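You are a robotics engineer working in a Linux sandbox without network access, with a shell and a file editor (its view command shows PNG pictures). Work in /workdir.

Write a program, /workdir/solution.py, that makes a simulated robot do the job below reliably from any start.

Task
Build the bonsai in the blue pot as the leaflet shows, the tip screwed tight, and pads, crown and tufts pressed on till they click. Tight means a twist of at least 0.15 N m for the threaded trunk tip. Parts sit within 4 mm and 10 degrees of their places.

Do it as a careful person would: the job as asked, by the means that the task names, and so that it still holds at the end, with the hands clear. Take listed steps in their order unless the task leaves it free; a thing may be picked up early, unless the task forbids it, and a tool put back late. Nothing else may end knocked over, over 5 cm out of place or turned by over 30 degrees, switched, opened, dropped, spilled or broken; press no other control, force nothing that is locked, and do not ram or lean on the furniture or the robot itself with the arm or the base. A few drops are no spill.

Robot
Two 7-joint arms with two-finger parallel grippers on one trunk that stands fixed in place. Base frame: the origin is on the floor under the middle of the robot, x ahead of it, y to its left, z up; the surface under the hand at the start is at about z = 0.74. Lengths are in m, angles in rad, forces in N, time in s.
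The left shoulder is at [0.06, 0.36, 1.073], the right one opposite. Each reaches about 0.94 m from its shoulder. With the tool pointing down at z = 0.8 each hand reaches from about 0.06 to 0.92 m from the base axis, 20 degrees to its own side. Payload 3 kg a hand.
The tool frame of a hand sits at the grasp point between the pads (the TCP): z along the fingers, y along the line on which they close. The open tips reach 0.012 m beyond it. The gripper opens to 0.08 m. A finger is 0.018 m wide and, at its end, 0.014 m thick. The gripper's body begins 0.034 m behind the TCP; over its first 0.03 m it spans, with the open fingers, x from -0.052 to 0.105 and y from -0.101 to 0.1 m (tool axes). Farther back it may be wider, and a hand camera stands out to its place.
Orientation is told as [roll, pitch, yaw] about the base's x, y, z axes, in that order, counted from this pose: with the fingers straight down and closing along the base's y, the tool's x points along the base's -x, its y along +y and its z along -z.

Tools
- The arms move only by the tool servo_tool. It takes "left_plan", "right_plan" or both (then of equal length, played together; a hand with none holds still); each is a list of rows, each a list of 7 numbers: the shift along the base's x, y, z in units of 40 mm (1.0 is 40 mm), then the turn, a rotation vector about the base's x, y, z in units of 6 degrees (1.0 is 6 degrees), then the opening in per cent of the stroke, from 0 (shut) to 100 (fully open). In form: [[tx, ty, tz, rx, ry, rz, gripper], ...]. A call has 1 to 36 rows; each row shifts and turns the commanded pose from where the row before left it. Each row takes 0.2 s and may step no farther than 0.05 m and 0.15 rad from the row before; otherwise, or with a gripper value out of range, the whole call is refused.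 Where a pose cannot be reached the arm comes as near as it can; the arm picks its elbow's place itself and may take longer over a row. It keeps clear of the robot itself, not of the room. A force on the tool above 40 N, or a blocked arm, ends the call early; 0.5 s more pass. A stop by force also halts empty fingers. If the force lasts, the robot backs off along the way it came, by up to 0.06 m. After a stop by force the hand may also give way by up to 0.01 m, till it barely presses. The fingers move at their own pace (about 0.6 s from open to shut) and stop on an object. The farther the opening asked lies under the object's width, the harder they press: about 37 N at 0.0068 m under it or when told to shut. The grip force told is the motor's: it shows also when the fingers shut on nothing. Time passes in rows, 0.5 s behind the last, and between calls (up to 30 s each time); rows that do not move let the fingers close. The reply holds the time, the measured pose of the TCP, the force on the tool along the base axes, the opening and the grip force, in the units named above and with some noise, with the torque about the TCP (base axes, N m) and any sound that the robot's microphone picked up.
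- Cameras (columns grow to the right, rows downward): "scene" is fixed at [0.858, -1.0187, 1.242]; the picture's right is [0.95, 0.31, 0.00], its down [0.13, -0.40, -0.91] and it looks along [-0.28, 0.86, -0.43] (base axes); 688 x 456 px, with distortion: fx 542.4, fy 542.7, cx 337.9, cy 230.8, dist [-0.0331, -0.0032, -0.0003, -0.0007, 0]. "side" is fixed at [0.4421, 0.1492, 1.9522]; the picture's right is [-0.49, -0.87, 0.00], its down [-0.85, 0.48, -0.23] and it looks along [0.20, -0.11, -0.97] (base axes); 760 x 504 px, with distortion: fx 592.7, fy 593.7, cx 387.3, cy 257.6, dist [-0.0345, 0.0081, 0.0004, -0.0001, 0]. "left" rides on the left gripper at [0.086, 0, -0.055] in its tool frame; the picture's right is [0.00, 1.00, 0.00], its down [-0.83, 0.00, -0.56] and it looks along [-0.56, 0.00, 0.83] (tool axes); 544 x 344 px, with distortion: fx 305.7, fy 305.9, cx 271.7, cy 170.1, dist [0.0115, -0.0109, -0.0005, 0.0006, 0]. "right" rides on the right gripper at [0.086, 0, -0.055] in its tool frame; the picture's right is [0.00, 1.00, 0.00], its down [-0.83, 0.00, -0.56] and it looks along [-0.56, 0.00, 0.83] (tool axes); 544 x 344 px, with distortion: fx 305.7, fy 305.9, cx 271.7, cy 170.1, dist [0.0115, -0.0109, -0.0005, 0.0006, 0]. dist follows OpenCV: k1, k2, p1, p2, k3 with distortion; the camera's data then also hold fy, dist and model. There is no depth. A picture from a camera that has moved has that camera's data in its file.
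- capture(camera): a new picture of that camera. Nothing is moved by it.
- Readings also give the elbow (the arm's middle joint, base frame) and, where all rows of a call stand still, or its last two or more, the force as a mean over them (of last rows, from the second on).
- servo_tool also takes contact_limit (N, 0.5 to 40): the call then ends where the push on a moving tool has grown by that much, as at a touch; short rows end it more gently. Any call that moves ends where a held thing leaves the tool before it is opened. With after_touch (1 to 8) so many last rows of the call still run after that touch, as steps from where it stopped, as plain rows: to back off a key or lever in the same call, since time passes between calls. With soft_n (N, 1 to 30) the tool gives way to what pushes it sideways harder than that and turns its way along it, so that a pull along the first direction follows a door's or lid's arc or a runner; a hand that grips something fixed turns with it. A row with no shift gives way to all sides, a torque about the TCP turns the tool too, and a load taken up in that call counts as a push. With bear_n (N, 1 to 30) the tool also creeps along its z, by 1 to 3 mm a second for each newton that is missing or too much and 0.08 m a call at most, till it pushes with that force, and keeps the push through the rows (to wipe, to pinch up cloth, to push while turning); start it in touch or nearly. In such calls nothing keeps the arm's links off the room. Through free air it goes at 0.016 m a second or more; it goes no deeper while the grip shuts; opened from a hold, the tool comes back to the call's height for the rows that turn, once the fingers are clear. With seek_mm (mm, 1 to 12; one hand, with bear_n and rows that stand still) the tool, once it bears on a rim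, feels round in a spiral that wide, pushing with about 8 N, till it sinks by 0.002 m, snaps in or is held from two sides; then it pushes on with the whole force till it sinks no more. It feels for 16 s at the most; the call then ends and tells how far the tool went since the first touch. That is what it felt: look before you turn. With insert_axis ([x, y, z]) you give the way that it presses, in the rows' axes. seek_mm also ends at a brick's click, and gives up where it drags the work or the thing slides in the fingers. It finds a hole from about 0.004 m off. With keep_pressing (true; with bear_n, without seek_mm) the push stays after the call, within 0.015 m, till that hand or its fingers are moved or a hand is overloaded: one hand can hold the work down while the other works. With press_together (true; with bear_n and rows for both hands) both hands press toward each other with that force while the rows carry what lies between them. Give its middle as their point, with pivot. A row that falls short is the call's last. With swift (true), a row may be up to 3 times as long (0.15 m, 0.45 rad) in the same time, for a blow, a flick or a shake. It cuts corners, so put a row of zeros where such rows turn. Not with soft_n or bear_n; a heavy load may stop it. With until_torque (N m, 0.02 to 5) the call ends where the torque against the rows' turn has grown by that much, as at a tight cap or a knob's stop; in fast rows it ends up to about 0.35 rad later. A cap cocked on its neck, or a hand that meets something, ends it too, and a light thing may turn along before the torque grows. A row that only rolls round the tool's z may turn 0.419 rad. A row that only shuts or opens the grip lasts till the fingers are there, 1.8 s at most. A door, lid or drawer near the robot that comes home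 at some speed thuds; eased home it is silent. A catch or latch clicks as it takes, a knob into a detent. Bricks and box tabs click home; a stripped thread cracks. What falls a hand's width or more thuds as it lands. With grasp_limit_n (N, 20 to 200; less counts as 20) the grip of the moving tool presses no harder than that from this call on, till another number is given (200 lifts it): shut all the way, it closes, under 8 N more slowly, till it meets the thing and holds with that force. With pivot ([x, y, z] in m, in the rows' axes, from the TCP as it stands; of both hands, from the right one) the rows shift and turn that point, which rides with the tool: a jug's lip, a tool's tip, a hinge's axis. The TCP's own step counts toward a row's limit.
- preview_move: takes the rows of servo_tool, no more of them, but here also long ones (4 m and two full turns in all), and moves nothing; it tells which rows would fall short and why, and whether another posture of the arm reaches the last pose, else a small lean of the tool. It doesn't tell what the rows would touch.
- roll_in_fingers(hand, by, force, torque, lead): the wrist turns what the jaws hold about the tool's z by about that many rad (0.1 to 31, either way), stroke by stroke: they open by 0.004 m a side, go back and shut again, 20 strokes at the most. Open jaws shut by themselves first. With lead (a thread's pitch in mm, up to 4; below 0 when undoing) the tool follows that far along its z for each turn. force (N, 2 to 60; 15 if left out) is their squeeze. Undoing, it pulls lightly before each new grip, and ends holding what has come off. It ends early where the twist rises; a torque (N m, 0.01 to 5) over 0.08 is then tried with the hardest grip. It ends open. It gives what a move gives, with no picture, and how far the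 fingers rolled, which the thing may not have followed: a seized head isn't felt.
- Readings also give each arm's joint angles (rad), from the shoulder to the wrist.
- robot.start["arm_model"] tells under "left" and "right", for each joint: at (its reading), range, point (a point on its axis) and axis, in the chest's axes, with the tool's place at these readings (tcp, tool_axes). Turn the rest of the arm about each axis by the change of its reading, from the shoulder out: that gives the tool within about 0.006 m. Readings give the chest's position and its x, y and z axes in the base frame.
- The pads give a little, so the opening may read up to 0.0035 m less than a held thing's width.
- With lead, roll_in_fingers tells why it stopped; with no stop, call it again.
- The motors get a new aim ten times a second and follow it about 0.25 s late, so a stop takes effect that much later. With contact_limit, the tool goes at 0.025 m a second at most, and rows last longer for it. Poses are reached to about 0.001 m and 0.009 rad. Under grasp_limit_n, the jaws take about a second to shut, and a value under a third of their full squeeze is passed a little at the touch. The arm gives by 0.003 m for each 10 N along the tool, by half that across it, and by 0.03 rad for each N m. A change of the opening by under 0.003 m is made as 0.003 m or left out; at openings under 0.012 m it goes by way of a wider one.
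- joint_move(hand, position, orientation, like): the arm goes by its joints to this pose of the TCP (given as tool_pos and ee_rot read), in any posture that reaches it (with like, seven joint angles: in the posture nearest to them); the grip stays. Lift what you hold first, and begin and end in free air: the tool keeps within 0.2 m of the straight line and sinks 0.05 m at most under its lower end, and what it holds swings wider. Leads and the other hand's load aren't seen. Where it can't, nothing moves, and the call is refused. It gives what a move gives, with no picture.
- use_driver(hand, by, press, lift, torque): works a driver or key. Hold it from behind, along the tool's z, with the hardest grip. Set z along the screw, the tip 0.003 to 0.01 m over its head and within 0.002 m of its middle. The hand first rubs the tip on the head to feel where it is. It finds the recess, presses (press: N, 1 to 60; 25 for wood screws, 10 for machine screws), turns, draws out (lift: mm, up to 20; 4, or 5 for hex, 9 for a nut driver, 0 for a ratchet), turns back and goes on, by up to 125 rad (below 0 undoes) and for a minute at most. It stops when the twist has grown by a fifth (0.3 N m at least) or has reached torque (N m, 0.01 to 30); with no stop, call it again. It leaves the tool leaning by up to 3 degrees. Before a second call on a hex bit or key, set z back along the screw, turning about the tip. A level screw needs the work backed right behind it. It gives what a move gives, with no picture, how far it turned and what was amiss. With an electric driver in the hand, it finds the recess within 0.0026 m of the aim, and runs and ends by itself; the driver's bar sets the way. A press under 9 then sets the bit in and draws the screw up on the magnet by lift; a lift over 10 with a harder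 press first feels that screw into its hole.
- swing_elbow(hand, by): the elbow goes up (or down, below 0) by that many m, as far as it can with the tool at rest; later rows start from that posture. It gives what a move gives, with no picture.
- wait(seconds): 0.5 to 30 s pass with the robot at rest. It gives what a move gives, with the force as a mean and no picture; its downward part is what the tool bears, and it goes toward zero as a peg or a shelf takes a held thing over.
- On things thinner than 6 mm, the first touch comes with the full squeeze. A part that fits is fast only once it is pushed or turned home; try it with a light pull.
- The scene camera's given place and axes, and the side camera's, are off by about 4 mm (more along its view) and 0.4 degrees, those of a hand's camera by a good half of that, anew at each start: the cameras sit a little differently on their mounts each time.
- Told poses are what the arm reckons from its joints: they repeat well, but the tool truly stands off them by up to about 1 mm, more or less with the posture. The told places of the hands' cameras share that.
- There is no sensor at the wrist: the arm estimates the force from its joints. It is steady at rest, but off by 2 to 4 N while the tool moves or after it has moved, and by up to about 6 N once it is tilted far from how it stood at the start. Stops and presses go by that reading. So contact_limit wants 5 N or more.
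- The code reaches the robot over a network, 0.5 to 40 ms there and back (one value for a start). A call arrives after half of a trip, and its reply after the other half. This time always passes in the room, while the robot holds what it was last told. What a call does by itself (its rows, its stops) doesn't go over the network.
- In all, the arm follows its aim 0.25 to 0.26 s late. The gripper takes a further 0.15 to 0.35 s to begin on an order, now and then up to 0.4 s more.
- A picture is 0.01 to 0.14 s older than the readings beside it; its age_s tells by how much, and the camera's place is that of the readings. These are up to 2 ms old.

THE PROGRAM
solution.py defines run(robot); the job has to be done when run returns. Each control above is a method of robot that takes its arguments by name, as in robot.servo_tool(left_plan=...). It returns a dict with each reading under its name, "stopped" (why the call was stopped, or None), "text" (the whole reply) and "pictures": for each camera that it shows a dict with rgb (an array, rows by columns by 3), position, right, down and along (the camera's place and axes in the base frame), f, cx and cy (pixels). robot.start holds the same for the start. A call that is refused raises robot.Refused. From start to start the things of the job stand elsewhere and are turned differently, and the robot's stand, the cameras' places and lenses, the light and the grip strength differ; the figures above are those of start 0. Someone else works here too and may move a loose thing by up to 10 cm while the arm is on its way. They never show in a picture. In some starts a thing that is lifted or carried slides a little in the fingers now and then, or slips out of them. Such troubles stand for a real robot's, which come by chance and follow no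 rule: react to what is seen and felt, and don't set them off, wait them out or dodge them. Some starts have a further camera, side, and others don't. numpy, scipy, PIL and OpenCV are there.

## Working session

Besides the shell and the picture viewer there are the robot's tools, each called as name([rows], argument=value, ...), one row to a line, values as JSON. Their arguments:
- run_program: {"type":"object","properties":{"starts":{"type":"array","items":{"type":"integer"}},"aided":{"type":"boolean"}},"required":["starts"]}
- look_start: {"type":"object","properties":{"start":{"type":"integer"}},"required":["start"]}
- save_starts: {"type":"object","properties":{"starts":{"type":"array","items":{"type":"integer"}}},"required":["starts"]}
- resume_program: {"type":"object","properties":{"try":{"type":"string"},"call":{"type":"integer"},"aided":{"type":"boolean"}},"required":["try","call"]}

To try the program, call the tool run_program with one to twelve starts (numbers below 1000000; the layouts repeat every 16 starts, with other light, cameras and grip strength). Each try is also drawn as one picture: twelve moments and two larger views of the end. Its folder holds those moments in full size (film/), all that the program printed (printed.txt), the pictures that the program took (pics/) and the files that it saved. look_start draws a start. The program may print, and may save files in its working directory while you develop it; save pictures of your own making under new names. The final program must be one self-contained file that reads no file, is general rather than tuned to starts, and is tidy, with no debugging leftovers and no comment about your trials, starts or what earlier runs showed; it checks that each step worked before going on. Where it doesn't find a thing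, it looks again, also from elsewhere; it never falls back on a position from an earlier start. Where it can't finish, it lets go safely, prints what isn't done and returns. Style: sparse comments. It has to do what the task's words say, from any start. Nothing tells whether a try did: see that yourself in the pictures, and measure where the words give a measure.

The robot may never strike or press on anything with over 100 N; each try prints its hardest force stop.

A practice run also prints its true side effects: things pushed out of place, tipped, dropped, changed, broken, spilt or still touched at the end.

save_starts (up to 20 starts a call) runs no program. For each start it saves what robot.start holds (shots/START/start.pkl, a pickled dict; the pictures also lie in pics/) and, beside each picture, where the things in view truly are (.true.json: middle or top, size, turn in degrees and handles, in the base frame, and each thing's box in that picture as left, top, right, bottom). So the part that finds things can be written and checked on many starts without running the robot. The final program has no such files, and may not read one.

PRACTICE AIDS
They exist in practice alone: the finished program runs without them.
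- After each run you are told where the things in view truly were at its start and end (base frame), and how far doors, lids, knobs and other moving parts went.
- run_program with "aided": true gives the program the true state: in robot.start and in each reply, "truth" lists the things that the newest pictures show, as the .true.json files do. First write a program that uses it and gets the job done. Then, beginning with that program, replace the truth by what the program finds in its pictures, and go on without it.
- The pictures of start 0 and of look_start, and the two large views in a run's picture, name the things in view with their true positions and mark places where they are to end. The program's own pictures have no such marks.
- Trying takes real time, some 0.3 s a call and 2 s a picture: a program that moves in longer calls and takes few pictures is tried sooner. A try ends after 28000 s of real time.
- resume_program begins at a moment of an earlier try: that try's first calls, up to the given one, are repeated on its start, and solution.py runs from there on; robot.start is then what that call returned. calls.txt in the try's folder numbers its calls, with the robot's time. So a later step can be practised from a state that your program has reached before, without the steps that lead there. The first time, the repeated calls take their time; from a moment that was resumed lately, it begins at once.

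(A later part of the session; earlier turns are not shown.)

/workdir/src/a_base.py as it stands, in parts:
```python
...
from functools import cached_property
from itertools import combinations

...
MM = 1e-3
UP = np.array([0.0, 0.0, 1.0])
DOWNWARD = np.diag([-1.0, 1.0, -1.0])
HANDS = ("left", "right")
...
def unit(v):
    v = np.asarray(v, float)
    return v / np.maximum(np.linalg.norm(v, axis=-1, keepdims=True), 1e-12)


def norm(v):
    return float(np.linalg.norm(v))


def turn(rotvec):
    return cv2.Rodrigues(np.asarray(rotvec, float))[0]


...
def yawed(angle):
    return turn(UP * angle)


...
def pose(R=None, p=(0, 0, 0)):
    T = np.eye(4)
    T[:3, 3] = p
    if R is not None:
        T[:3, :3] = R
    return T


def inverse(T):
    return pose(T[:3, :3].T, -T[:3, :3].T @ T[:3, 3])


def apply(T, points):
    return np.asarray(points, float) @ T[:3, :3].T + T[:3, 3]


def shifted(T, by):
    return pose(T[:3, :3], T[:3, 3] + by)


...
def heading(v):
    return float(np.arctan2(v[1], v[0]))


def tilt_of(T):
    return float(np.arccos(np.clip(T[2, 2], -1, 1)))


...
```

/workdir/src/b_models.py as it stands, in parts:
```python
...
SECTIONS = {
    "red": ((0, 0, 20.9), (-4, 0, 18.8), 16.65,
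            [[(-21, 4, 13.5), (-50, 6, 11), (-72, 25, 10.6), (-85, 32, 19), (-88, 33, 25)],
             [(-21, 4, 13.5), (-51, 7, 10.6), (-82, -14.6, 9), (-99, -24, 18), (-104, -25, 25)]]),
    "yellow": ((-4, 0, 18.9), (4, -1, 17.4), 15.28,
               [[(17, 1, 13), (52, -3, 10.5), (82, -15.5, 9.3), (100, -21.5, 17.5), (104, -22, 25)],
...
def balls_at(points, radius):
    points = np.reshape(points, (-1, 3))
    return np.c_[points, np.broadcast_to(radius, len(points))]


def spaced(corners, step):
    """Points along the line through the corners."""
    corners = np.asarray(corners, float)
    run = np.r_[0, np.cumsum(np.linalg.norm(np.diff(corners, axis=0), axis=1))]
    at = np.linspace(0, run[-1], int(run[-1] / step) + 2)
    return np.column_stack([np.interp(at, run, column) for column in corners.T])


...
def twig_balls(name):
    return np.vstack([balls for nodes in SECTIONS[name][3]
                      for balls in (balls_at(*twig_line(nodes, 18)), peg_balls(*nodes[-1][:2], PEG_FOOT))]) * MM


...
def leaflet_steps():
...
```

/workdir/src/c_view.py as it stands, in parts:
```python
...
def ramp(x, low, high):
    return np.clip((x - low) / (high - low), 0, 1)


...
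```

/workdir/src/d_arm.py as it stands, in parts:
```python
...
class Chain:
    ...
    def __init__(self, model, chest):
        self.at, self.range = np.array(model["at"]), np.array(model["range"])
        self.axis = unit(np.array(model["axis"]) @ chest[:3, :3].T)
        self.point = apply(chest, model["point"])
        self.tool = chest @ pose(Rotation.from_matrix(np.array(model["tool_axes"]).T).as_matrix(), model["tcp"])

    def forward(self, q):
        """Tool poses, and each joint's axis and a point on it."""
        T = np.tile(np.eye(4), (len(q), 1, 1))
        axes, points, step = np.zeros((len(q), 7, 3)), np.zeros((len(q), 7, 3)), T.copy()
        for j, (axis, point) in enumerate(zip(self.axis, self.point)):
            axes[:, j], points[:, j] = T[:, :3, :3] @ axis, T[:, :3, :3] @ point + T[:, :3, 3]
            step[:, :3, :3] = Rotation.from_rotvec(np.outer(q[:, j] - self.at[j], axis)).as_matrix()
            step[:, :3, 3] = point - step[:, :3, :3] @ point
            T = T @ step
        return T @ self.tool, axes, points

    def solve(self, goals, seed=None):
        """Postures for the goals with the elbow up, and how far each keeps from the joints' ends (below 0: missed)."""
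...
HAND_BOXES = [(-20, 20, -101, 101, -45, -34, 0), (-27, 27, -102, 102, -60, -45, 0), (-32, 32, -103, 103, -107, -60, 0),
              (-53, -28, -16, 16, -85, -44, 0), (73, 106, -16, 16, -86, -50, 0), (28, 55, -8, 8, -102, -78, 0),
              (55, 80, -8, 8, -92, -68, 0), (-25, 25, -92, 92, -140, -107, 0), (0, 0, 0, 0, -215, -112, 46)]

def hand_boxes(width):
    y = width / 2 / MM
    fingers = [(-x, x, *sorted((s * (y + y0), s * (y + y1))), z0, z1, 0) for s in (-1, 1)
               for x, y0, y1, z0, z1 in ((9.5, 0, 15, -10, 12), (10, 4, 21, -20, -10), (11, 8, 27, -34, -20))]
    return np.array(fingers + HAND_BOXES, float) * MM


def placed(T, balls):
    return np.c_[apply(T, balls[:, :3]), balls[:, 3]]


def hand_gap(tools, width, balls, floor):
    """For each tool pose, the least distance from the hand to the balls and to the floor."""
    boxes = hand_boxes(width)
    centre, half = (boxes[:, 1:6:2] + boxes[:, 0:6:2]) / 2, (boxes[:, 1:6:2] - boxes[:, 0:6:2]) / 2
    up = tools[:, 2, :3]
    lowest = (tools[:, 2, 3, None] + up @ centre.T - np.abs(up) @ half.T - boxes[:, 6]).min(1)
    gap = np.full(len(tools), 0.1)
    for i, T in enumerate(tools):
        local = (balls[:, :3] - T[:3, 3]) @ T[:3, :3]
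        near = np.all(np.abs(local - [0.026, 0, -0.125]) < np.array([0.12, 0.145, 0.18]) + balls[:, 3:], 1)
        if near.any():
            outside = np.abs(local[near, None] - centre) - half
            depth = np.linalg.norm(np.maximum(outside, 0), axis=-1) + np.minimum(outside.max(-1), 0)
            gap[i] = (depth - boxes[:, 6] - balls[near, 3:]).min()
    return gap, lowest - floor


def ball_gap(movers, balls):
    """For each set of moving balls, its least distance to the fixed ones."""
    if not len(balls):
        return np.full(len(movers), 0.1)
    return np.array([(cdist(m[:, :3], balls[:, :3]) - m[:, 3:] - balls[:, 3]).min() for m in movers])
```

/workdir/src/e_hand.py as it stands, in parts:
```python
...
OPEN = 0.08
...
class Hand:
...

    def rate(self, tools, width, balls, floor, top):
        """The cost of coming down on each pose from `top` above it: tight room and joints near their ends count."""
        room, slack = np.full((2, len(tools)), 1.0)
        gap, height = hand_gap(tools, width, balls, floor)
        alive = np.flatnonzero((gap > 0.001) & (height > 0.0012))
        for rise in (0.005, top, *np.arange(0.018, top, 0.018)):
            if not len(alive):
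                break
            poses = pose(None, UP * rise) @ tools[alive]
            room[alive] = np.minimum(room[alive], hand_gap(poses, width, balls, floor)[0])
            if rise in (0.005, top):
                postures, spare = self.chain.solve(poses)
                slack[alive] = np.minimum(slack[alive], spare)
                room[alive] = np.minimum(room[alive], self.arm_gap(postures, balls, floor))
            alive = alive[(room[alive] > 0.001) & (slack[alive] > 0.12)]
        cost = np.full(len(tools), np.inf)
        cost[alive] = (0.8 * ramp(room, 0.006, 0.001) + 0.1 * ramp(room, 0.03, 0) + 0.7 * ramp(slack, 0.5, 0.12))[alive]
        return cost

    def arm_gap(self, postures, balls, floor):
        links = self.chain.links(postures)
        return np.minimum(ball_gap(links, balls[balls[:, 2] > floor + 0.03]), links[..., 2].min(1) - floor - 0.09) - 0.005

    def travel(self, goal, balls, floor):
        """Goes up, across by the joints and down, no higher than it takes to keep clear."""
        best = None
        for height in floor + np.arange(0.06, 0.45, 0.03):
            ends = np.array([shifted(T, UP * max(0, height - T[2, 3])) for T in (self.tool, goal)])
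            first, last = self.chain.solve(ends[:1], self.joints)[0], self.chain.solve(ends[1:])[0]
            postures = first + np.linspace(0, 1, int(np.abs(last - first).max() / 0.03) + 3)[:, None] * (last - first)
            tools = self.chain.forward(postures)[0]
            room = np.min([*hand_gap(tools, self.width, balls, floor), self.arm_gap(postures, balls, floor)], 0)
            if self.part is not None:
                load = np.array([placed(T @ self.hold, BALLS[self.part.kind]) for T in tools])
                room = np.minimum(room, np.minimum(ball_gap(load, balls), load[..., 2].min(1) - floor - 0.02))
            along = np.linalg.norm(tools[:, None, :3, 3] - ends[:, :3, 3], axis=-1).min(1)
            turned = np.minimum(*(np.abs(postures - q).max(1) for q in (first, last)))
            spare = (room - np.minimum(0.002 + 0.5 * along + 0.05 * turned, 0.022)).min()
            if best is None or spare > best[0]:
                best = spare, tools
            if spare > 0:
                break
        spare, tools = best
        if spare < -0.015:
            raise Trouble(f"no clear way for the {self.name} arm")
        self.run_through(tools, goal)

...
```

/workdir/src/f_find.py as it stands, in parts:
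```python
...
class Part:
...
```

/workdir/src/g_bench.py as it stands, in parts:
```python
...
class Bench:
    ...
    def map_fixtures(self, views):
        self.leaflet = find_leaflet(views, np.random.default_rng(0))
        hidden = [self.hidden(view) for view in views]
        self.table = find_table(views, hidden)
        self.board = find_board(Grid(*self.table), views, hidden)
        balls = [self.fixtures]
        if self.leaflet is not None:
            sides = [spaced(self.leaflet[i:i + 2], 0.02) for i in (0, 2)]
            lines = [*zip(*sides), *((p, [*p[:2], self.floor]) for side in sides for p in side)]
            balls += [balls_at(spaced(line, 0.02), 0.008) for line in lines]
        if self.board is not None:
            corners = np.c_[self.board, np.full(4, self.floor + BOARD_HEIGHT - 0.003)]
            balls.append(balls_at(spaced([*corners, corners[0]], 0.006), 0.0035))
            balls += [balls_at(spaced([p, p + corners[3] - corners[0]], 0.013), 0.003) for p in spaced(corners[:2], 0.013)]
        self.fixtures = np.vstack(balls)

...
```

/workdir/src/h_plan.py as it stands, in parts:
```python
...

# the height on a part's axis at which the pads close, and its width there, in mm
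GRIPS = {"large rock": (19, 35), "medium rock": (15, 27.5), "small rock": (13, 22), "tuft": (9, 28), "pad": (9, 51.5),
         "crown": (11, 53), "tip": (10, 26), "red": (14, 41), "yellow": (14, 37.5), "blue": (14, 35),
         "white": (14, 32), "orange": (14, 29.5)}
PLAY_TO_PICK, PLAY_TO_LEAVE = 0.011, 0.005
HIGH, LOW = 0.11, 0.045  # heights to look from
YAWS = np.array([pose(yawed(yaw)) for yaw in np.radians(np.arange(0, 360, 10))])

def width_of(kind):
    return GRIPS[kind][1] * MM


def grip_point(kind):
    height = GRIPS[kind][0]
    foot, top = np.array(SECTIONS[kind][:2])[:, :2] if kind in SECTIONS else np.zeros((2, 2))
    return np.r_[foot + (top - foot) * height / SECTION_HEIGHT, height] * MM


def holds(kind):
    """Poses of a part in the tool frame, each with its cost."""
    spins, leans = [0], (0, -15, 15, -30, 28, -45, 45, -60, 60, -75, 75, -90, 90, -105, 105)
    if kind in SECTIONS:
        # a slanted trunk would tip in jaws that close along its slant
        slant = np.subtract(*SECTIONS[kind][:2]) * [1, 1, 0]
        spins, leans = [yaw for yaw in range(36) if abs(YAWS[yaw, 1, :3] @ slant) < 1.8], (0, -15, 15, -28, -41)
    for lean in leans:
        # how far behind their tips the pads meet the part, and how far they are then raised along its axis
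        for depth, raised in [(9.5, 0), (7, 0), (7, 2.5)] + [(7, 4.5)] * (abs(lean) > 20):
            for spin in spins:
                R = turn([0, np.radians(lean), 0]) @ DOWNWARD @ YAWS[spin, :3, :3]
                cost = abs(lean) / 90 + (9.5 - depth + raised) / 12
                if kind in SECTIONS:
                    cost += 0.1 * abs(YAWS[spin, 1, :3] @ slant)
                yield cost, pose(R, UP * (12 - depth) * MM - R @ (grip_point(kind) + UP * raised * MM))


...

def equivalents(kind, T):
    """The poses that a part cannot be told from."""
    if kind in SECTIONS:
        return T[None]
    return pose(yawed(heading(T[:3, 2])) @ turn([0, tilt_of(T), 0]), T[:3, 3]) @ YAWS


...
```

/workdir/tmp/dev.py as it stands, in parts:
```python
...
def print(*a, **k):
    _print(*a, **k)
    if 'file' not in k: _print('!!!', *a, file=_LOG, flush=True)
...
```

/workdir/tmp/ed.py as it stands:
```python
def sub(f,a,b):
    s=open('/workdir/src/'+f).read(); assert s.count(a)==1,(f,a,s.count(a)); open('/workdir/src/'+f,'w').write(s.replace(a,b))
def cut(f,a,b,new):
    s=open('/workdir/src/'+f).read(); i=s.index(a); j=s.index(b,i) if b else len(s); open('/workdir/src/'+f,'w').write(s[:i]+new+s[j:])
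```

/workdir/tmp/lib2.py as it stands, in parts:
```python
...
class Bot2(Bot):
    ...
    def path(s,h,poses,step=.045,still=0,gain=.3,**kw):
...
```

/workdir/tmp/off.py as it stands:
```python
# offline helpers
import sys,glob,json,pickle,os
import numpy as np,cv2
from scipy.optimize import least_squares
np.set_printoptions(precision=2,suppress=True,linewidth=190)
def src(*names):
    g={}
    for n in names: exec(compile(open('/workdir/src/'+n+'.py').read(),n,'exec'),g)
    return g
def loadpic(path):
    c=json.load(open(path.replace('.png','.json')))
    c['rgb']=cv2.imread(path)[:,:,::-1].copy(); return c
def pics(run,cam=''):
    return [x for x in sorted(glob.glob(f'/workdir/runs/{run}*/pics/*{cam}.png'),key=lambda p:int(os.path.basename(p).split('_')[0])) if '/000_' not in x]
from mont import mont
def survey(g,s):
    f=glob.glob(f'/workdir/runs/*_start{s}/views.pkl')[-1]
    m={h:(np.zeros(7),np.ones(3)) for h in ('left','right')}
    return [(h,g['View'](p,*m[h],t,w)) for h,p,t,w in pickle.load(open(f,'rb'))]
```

View /workdir/tmp/a.png

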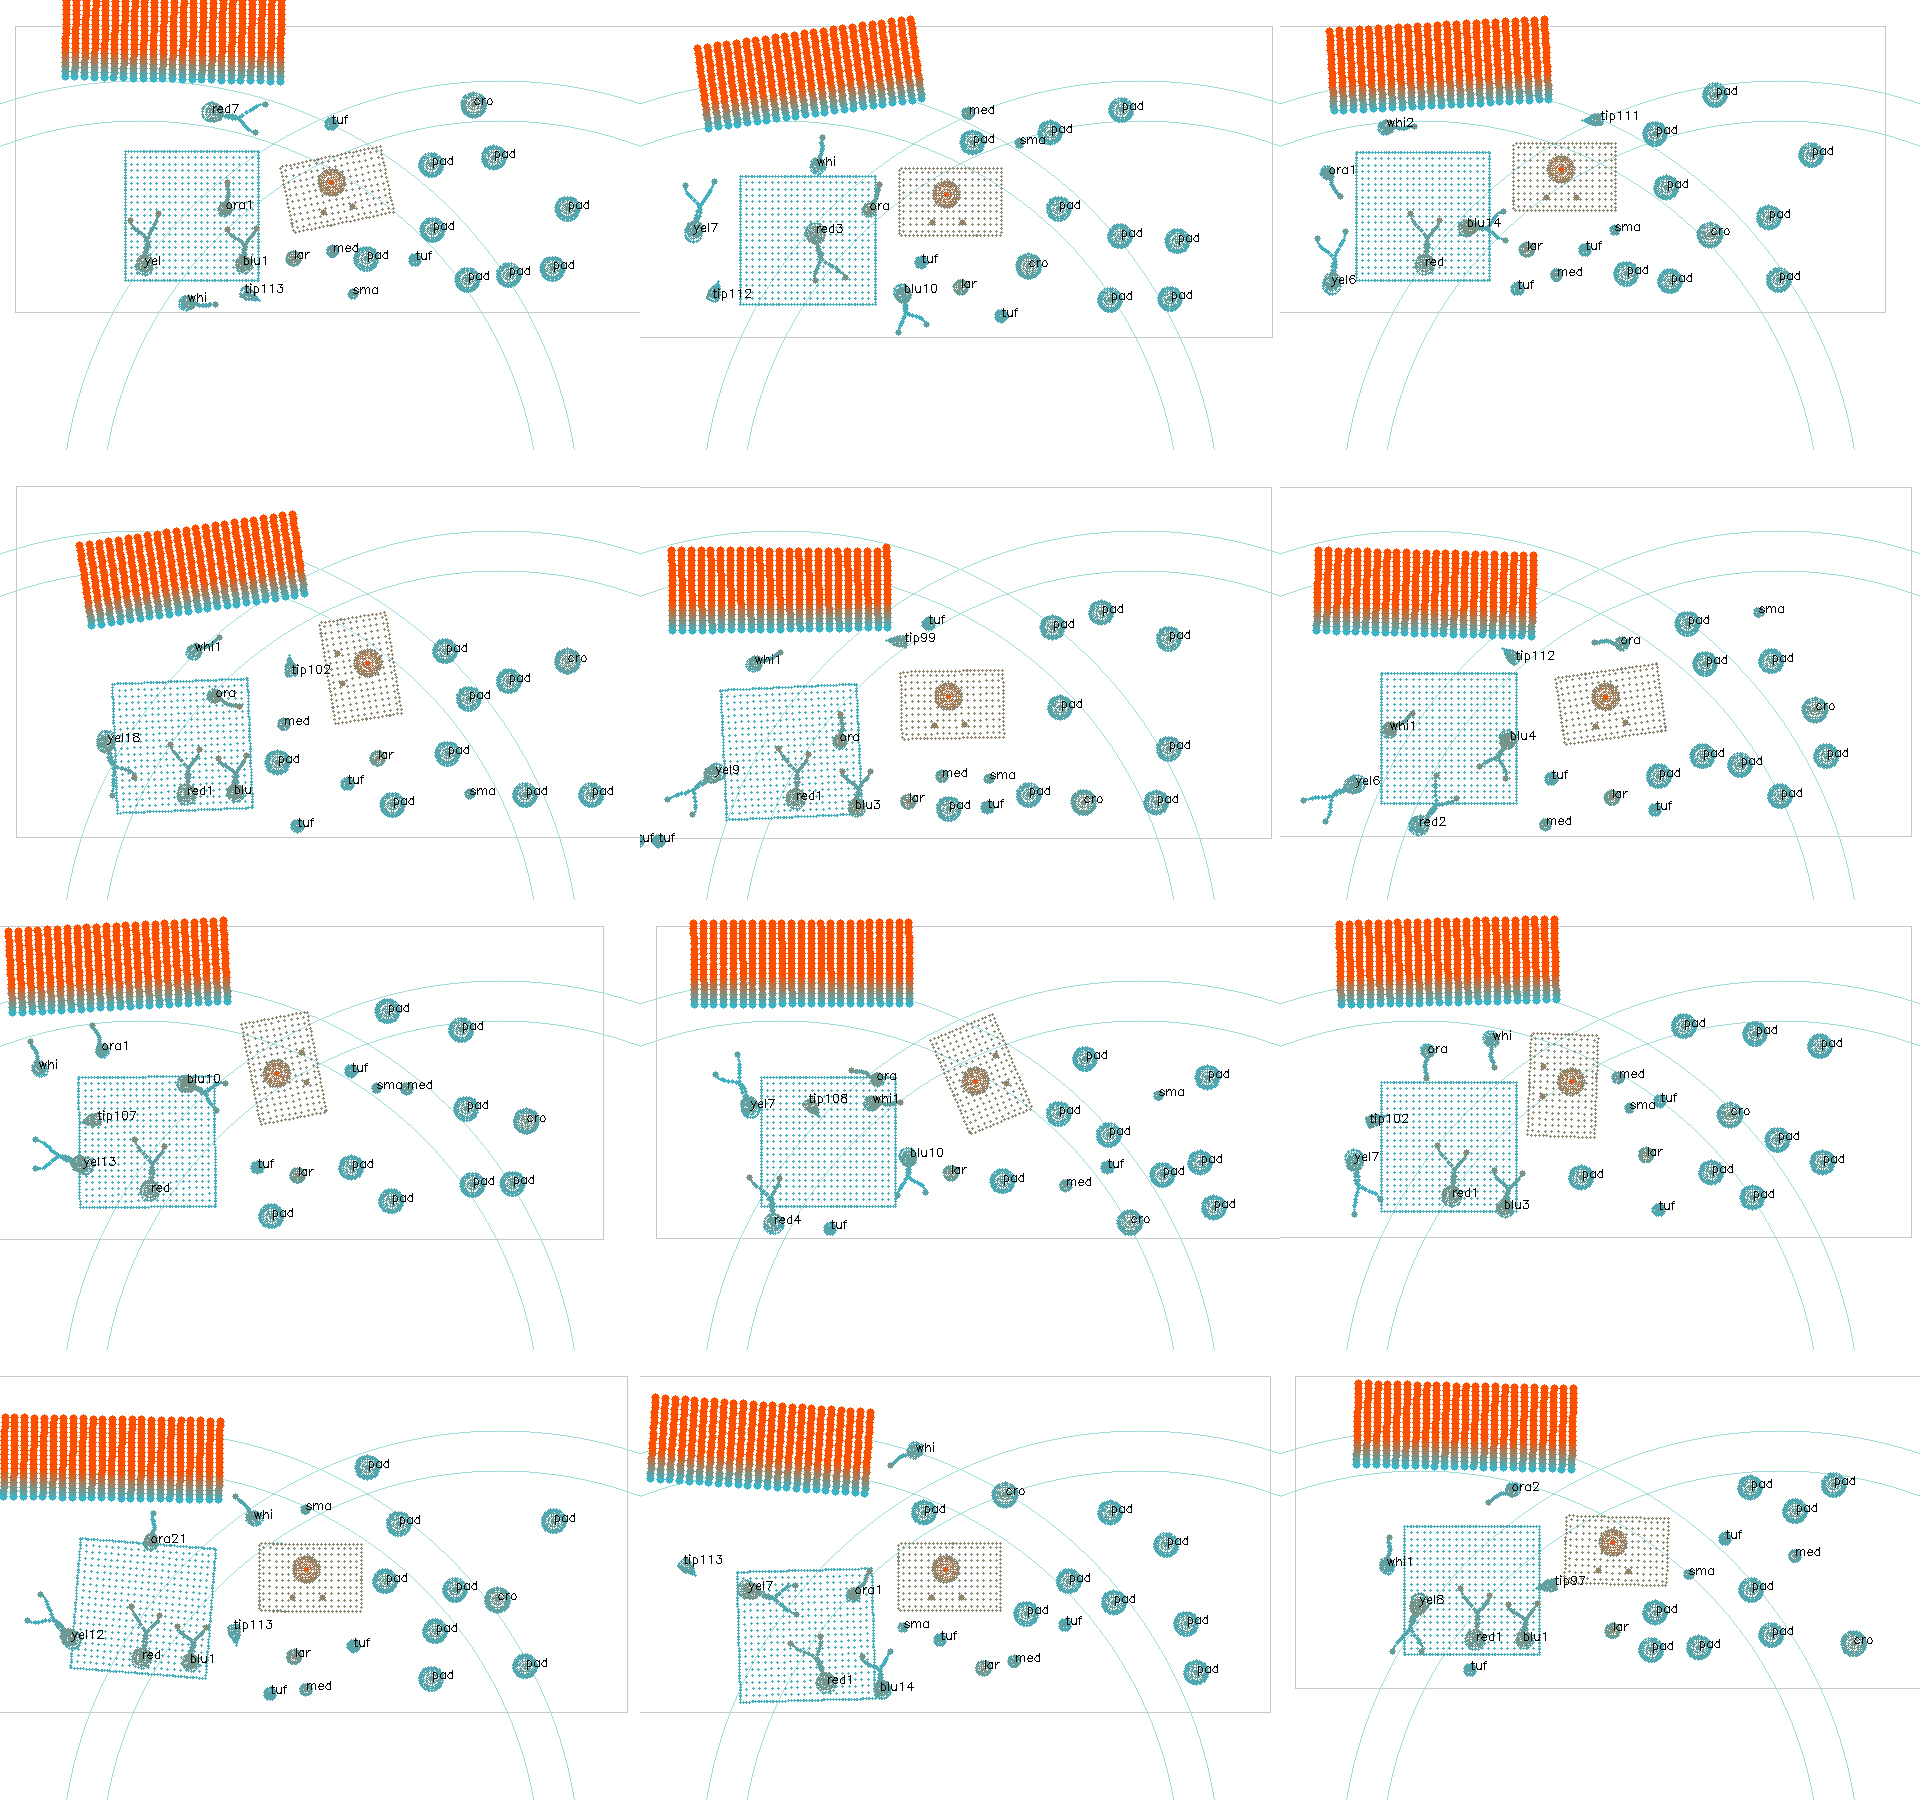

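```bash
cd /workdir; cp -r src src_bak1; python3 - <<'E'
import sys; sys.path.insert(0,'tmp')
from ed import *
# --- reach prefilter
sub('d_arm.py','''    def forward(self, q):''','''        shoulder, elbow, wrist = self.point[[1, 3, 5]]
        self.wrist, self.span = apply(inverse(self.tool), wrist), norm(elbow - shoulder) + norm(wrist - elbow)

    def within_reach(self, goals):
        """A quick test: whether the stretched arm is long enough."""
        shoulder = np.einsum("nji,nj->ni", goals[:, :3, :3], self.point[1] - goals[:, :3, 3])
        aside = np.linalg.norm(shoulder[:, :2], axis=1) - norm(self.wrist[:2])
        return np.hypot(aside, shoulder[:, 2] - self.wrist[2]) < self.span

    def forward(self, q):''')
sub('d_arm.py','''model["tcp"])

        shoulder''','''model["tcp"])
        shoulder''')
cut('d_arm.py','def hand_gap','def ball_gap','''def hand_height(tools, width):
    """For each tool pose, the height of the hand's lowest point."""
    centre, half, radius = hand_boxes(width)
    up = tools[:, 2, :3]
    return (tools[:, 2, 3, None] + up @ centre.T - np.abs(up) @ half.T - radius).min(1)


def hand_gap(tools, width, balls):
    """For each tool pose, the least distance from the hand to the balls."""
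    centre, half, radius = hand_boxes(width)
    gap = np.full(len(tools), 0.1)
    for i, T in enumerate(tools):
        local = (balls[:, :3] - T[:3, 3]) @ T[:3, :3]
        near = np.all(np.abs(local - [0.026, 0, -0.125]) < np.array([0.12, 0.145, 0.18]) + balls[:, 3:], 1)
        if near.any():
            outside = np.abs(local[near, None] - centre) - half
            depth = np.linalg.norm(np.maximum(outside, 0), axis=-1) + np.minimum(outside.max(-1), 0)
            gap[i] = (depth - radius - balls[near, 3:]).min()
    return gap


''')
sub('d_arm.py','''    return np.array(fingers + HAND_BOXES, float) * MM''','''    boxes = np.array(fingers + HAND_BOXES, float) * MM
    return (boxes[:, 1:6:2] + boxes[:, 0:6:2]) / 2, (boxes[:, 1:6:2] - boxes[:, 0:6:2]) / 2, boxes[:, 6]''')
sub('d_arm.py','''def hand_boxes(width):
''','''def hand_boxes(width):
    """The middles, half sizes and radii of the fingers' and the hand's boxes."""
''')
cut('e_hand.py','    def rate(','    def arm_gap','''    def rate(self, tools, width, balls, floor, top):
        """The cost of coming down on each pose from `top` above it: tight room, strained joints and crossing over count."""
        room, slack = np.full((2, len(tools)), 1.0)
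        alive = np.flatnonzero((hand_height(tools, width) > floor + 0.0012) & self.chain.within_reach(tools))
        for rise in (0, top, *np.arange(0.012, top, 0.018)):
            poses = pose(None, UP * rise) @ tools[alive]
            room[alive] = np.minimum(room[alive], hand_gap(poses, width, balls) + 0.002 * (rise == 0))
            alive, poses = alive[room[alive] > 0.0028], poses[room[alive] > 0.0028]
            if len(alive) and rise in (0, top):
                postures, spare = self.chain.solve(poses)
                slack[alive] = np.minimum(slack[alive], spare)
                room[alive] = np.minimum(room[alive], self.arm_gap(postures, balls, floor))
                alive = alive[(room[alive] > 0.0028) & (slack[alive] > 0.1)]
        cost = np.full(len(tools), np.inf)
        cost[alive] = (0.8 * ramp(room, 0.008, 0.003) + 0.1 * ramp(room, 0.03, 0) + 0.7 * ramp(slack, 0.5, 0.1)
                       + ramp(-self.side * tools[:, 1, 3], 0.05, 0.4))[alive]
        return cost

''')
sub('e_hand.py','''np.min([*hand_gap(tools, self.width, balls, floor), self.arm_gap(postures, balls, floor)], 0)''','''np.min([hand_gap(tools, self.width, balls), hand_height(tools, self.width) - floor,
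                           self.arm_gap(postures, balls, floor)], 0)''')
cut('h_plan.py','# the height on a part','YAWS =','''# the height on a part's axis at which the pads close, and its width there, in mm
GRIPS = {"large rock": (19, 36), "medium rock": (15, 28.5), "small rock": (13, 22.5), "tuft": (9, 28), "pad": (9, 51.5),
         "crown": (11, 57.5), "tip": (9, 26.5), "red": (14, 41), "yellow": (14, 37.5), "blue": (14, 35),
         "white": (14, 32), "orange": (14, 29.5)}
PLAY_TO_PICK, PLAY_TO_LEAVE = 0.009, 0.005
HIGH, LOW = 0.11, 0.045  # heights to look from
''')
cut('h_plan.py','def holds','def equivalents','''def holds(kind, rough=False):
    """Poses of a part in the tool frame, each with its cost; `rough` adds those that only do to move it aside."""
    leans = [0, *(s * lean for lean in (8, 15, 22, 29, 36, 43, 55, 65, 75, 85, 95, 105, 115) for s in (-1, 1))]
    touches = [(0, 2.5), (0, 5), (0, 7.5), (-4, 8), (4, 8)]  # where the part meets the pads: tool x and z in mm
    turns = [(0.0, np.eye(3))]
    if kind in SECTIONS:
        # a slanted trunk tips in jaws that close along its slant
        slants = np.abs(YAWS[:, 1, :2] @ np.subtract(*SECTIONS[kind][:2])[:2])
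        turns = [(0.1 * slant + (slant > 1.8), T[:3, :3]) for slant, T in zip(slants, YAWS) if rough or slant < 1.8]
        leans, touches = (0, -15, 15, -28, 28, -41), [(0, 2.5), (0, 5), (0, 8), (0, 11)]
    elif rough:
        turns += [(1.0, turn([roll, 0, 0])) for roll in (-0.2, 0.2)]
    for lean, (x, z), (cost, R) in product(leans, touches, turns):
        R = turn([0, np.radians(lean), 0]) @ DOWNWARD @ R
        yield cost + abs(lean) / 90 + (abs(x) + z - 2.5) / 12, pose(R, np.array([x, 0, z]) * MM - R @ grip_point(kind))


def drop_of(hold, entry):
    """How far a section is above its seat when the rod through it comes near the hand."""
    depths = np.arange(0.03, entry, 0.003)
    tools = np.array([shifted(inverse(hold), -UP * depth) for depth in depths]).reshape(-1, 4, 4)
    blocked = depths[hand_gap(tools, OPEN, balls_at([0, 0, 0], 0.0055)) < 0.002]
    return entry - blocked[0] + 0.003 if len(blocked) else 0.0


''')
sub('h_plan.py','''    return pose(yawed(heading(T[:3, 2])) @ turn([0, tilt_of(T), 0]), T[:3, 3]) @ YAWS
''','''    spins = YAWS if tilt_of(T) < 0.5 else np.vstack([YAWS, YAWS @ pose(yawed(np.radians(5)))])
    return pose(yawed(heading(T[:3, 2])) @ turn([0, tilt_of(T), 0]), T[:3, 3]) @ spins
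''')
sub('a_base.py','import combinations','import combinations, product')
sub('g_bench.py','''            balls += [balls_at(spaced(line, 0.02), 0.008) for line in lines]''','''            behind = unit((self.leaflet[1] - self.leaflet[0]) * [1, 1, 0]) * 0.006
            balls += [balls_at(spaced(line, 0.014) + behind, 0.008) for line in lines]''')
sub('g_bench.py','''spaced(self.leaflet[i:i + 2], 0.02)''','''spaced(self.leaflet[i:i + 2], 0.014)''')
E
cat > tmp/p1.py <<'E'
from off import *
g=src('a_base','b_models','c_view','d_arm','e_hand','f_find','g_bench','h_plan'); globals().update(g)
RUNS={0:'019_start0',3:'021_start3',7:'021_start7',15:'023_start63',**{s%16:f'022_start{s}' for s in (49,50,52,53,54,56,57,58,59,60,61,62)}}
def load(run):
    d,start=pickle.load(open(glob.glob(f'/workdir/runs/{run}*/bench.pkl')[-1],'rb'))
    b=Bench(); b.__dict__.update(d); b.loose=[Part(*p) for p in d['loose'] if not(p[0]=='tuft' and p[1][1,3]>.55)]
    b.fixtures=np.zeros((0,4)); b.map_obstacles()
    start['pictures']=pickle.load(open('/workdir/shots/0/start.pkl','rb'))['pictures']
    class R: pass
    R.start=start; rd=dict(start)
    return b,[Hand(R,n,rd) for n in HANDS]
E
python3 - <<'E'
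import sys; sys.path.insert(0,'/workdir/tmp')
from ed import *
sub('g_bench.py','''        balls = [self.fixtures]
''','''        self.map_obstacles()

    def map_obstacles(self):
        balls = [self.fixtures]
''')
E
cat > tmp/p3.py <<'E'
from p1 import *
import time
def pick(b,hands,part,rough):
    balls=b.balls(b.loose); starts=equivalents(part.kind,part.T)
    if part.kind in SECTIONS: balls=np.vstack([balls,placed(part.T,twig_balls(part.kind))])
    for cost,hold in sorted(holds(part.kind,rough),key=lambda e:e[0]):
        c=min(h.rate(starts@inverse(hold),width_of(part.kind)+PLAY_TO_PICK,balls,b.floor,.11).min() for h in hands)
        if c<9: return round(float(cost),2),round(float(c),2)
def seat(b,hands,steps,i):
    s=steps[i]; balls=b.balls(b.loose,steps[:i])
    for cost,hold in sorted(holds(s.kind),key=lambda e:e[0]):
        drop=drop_of(hold,s.entry) if s.kind in SECTIONS else 0
        c=min(h.rate(pose(None,UP*drop)@equivalents(s.kind,b.pot@s.seat)@inverse(hold),width_of(s.kind)+PLAY_TO_LEAVE,balls,b.floor,.11+s.entry-drop).min() for h in hands)
        if c<9: return round(float(cost),2),round(float(c),2)
if __name__=='__main__':
  for L in map(int,sys.argv[1:]):
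    t=time.time(); b,hands=load(RUNS[L]); steps=leaflet_steps()
    out=[(p.kind,(p.T[:2,3]*1e3).round().tolist(),r) for p in b.loose for r in [pick(b,hands,p,True)] if r is None or r[0]>.8]
    seats=[(i,s.kind,r) for i,s in enumerate(steps) for r in [seat(b,hands,steps,i)] if r is None or r[0]>.8]
    print(L,f'{time.time()-t:.0f}s picks',out,'seats',seats,flush=True)
E
cd tmp; export OMP_NUM_THREADS=1 OPENBLAS_NUM_THREADS=1; python3 -c "
from p1 import *
b,h=load(RUNS[0]); c=h[0].chain; print(c.wrist,c.span,c.point)"; (timeout 500 python3 p3.py 0 1 2 3 4 5 6 7 > o1.txt 2>&1 &) ; timeout 500 python3 p3.py 8 9 10 11 12 13 14 15 > o2.txt 2>&1; sleep 10; cat o1.txt o2.txt
```

```text
[ 0.08  0.03 -0.21] 0.7193331959110456 [[0.06 0.36 1.07]
 [0.06 0.36 1.07]
 [0.11 0.34 1.38]
 [0.19 0.31 1.37]
 [0.53 0.17 1.24]
 [0.53 0.17 1.24]
 [0.61 0.14 1.14]]
0 7s picks [('tuft', [853.0, -23.0], None), ('tip', [516.0, 152.0], (1.47, 1.13))] seats []
1 6s picks [] seats []
2 7s picks [] seats []
3 7s picks [('pad', [815.0, -25.0], (0.96, 1.03)), ('tip', [504.0, 495.0], (0.93, 0.07))] seats []
4 6s picks [('white', [847.0, 427.0], (1.72, 0.75)), ('tip', [861.0, -0.0], None)] seats []
5 7s picks [('tip', [652.0, 57.0], (1.15, 0.8))] seats []
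6 9s picks [('tip', [633.0, 609.0], (0.83, 0.63))] seats [(12, 'pad', (0.88, 0.4))]
7 8s picks [('tip', [717.0, 111.0], (1.96, 0.74))] seats []
8 7s picks [('tip', [681.0, 168.0], (2.07, 0.84))] seats []
9 7s picks [] seats []
10 8s picks [('pad', [760.0, 50.0], (0.96, 1.16)), ('tip', [598.0, 204.0], (0.83, 1.18))] seats []
11 10s picks [] seats [(13, 'pad', None)]
12 10s picks [] seats [(13, 'pad', None)]
13 16s picks [('tip', [655.0, 461.0], (1.14, 0.84))] seats [(11, 'pad', None), (12, 'pad', (1.62, 1.16))]
14 9s picks [('tip', [544.0, 172.0], (1.04, 0.05)), ('small rock', [780.0, 29.0], (1.96, 1.0))] seats []
15 7s picks [('white', [897.0, 89.0], None), ('tip', [673.0, 553.0], (0.93, 0.0))] seats []
```

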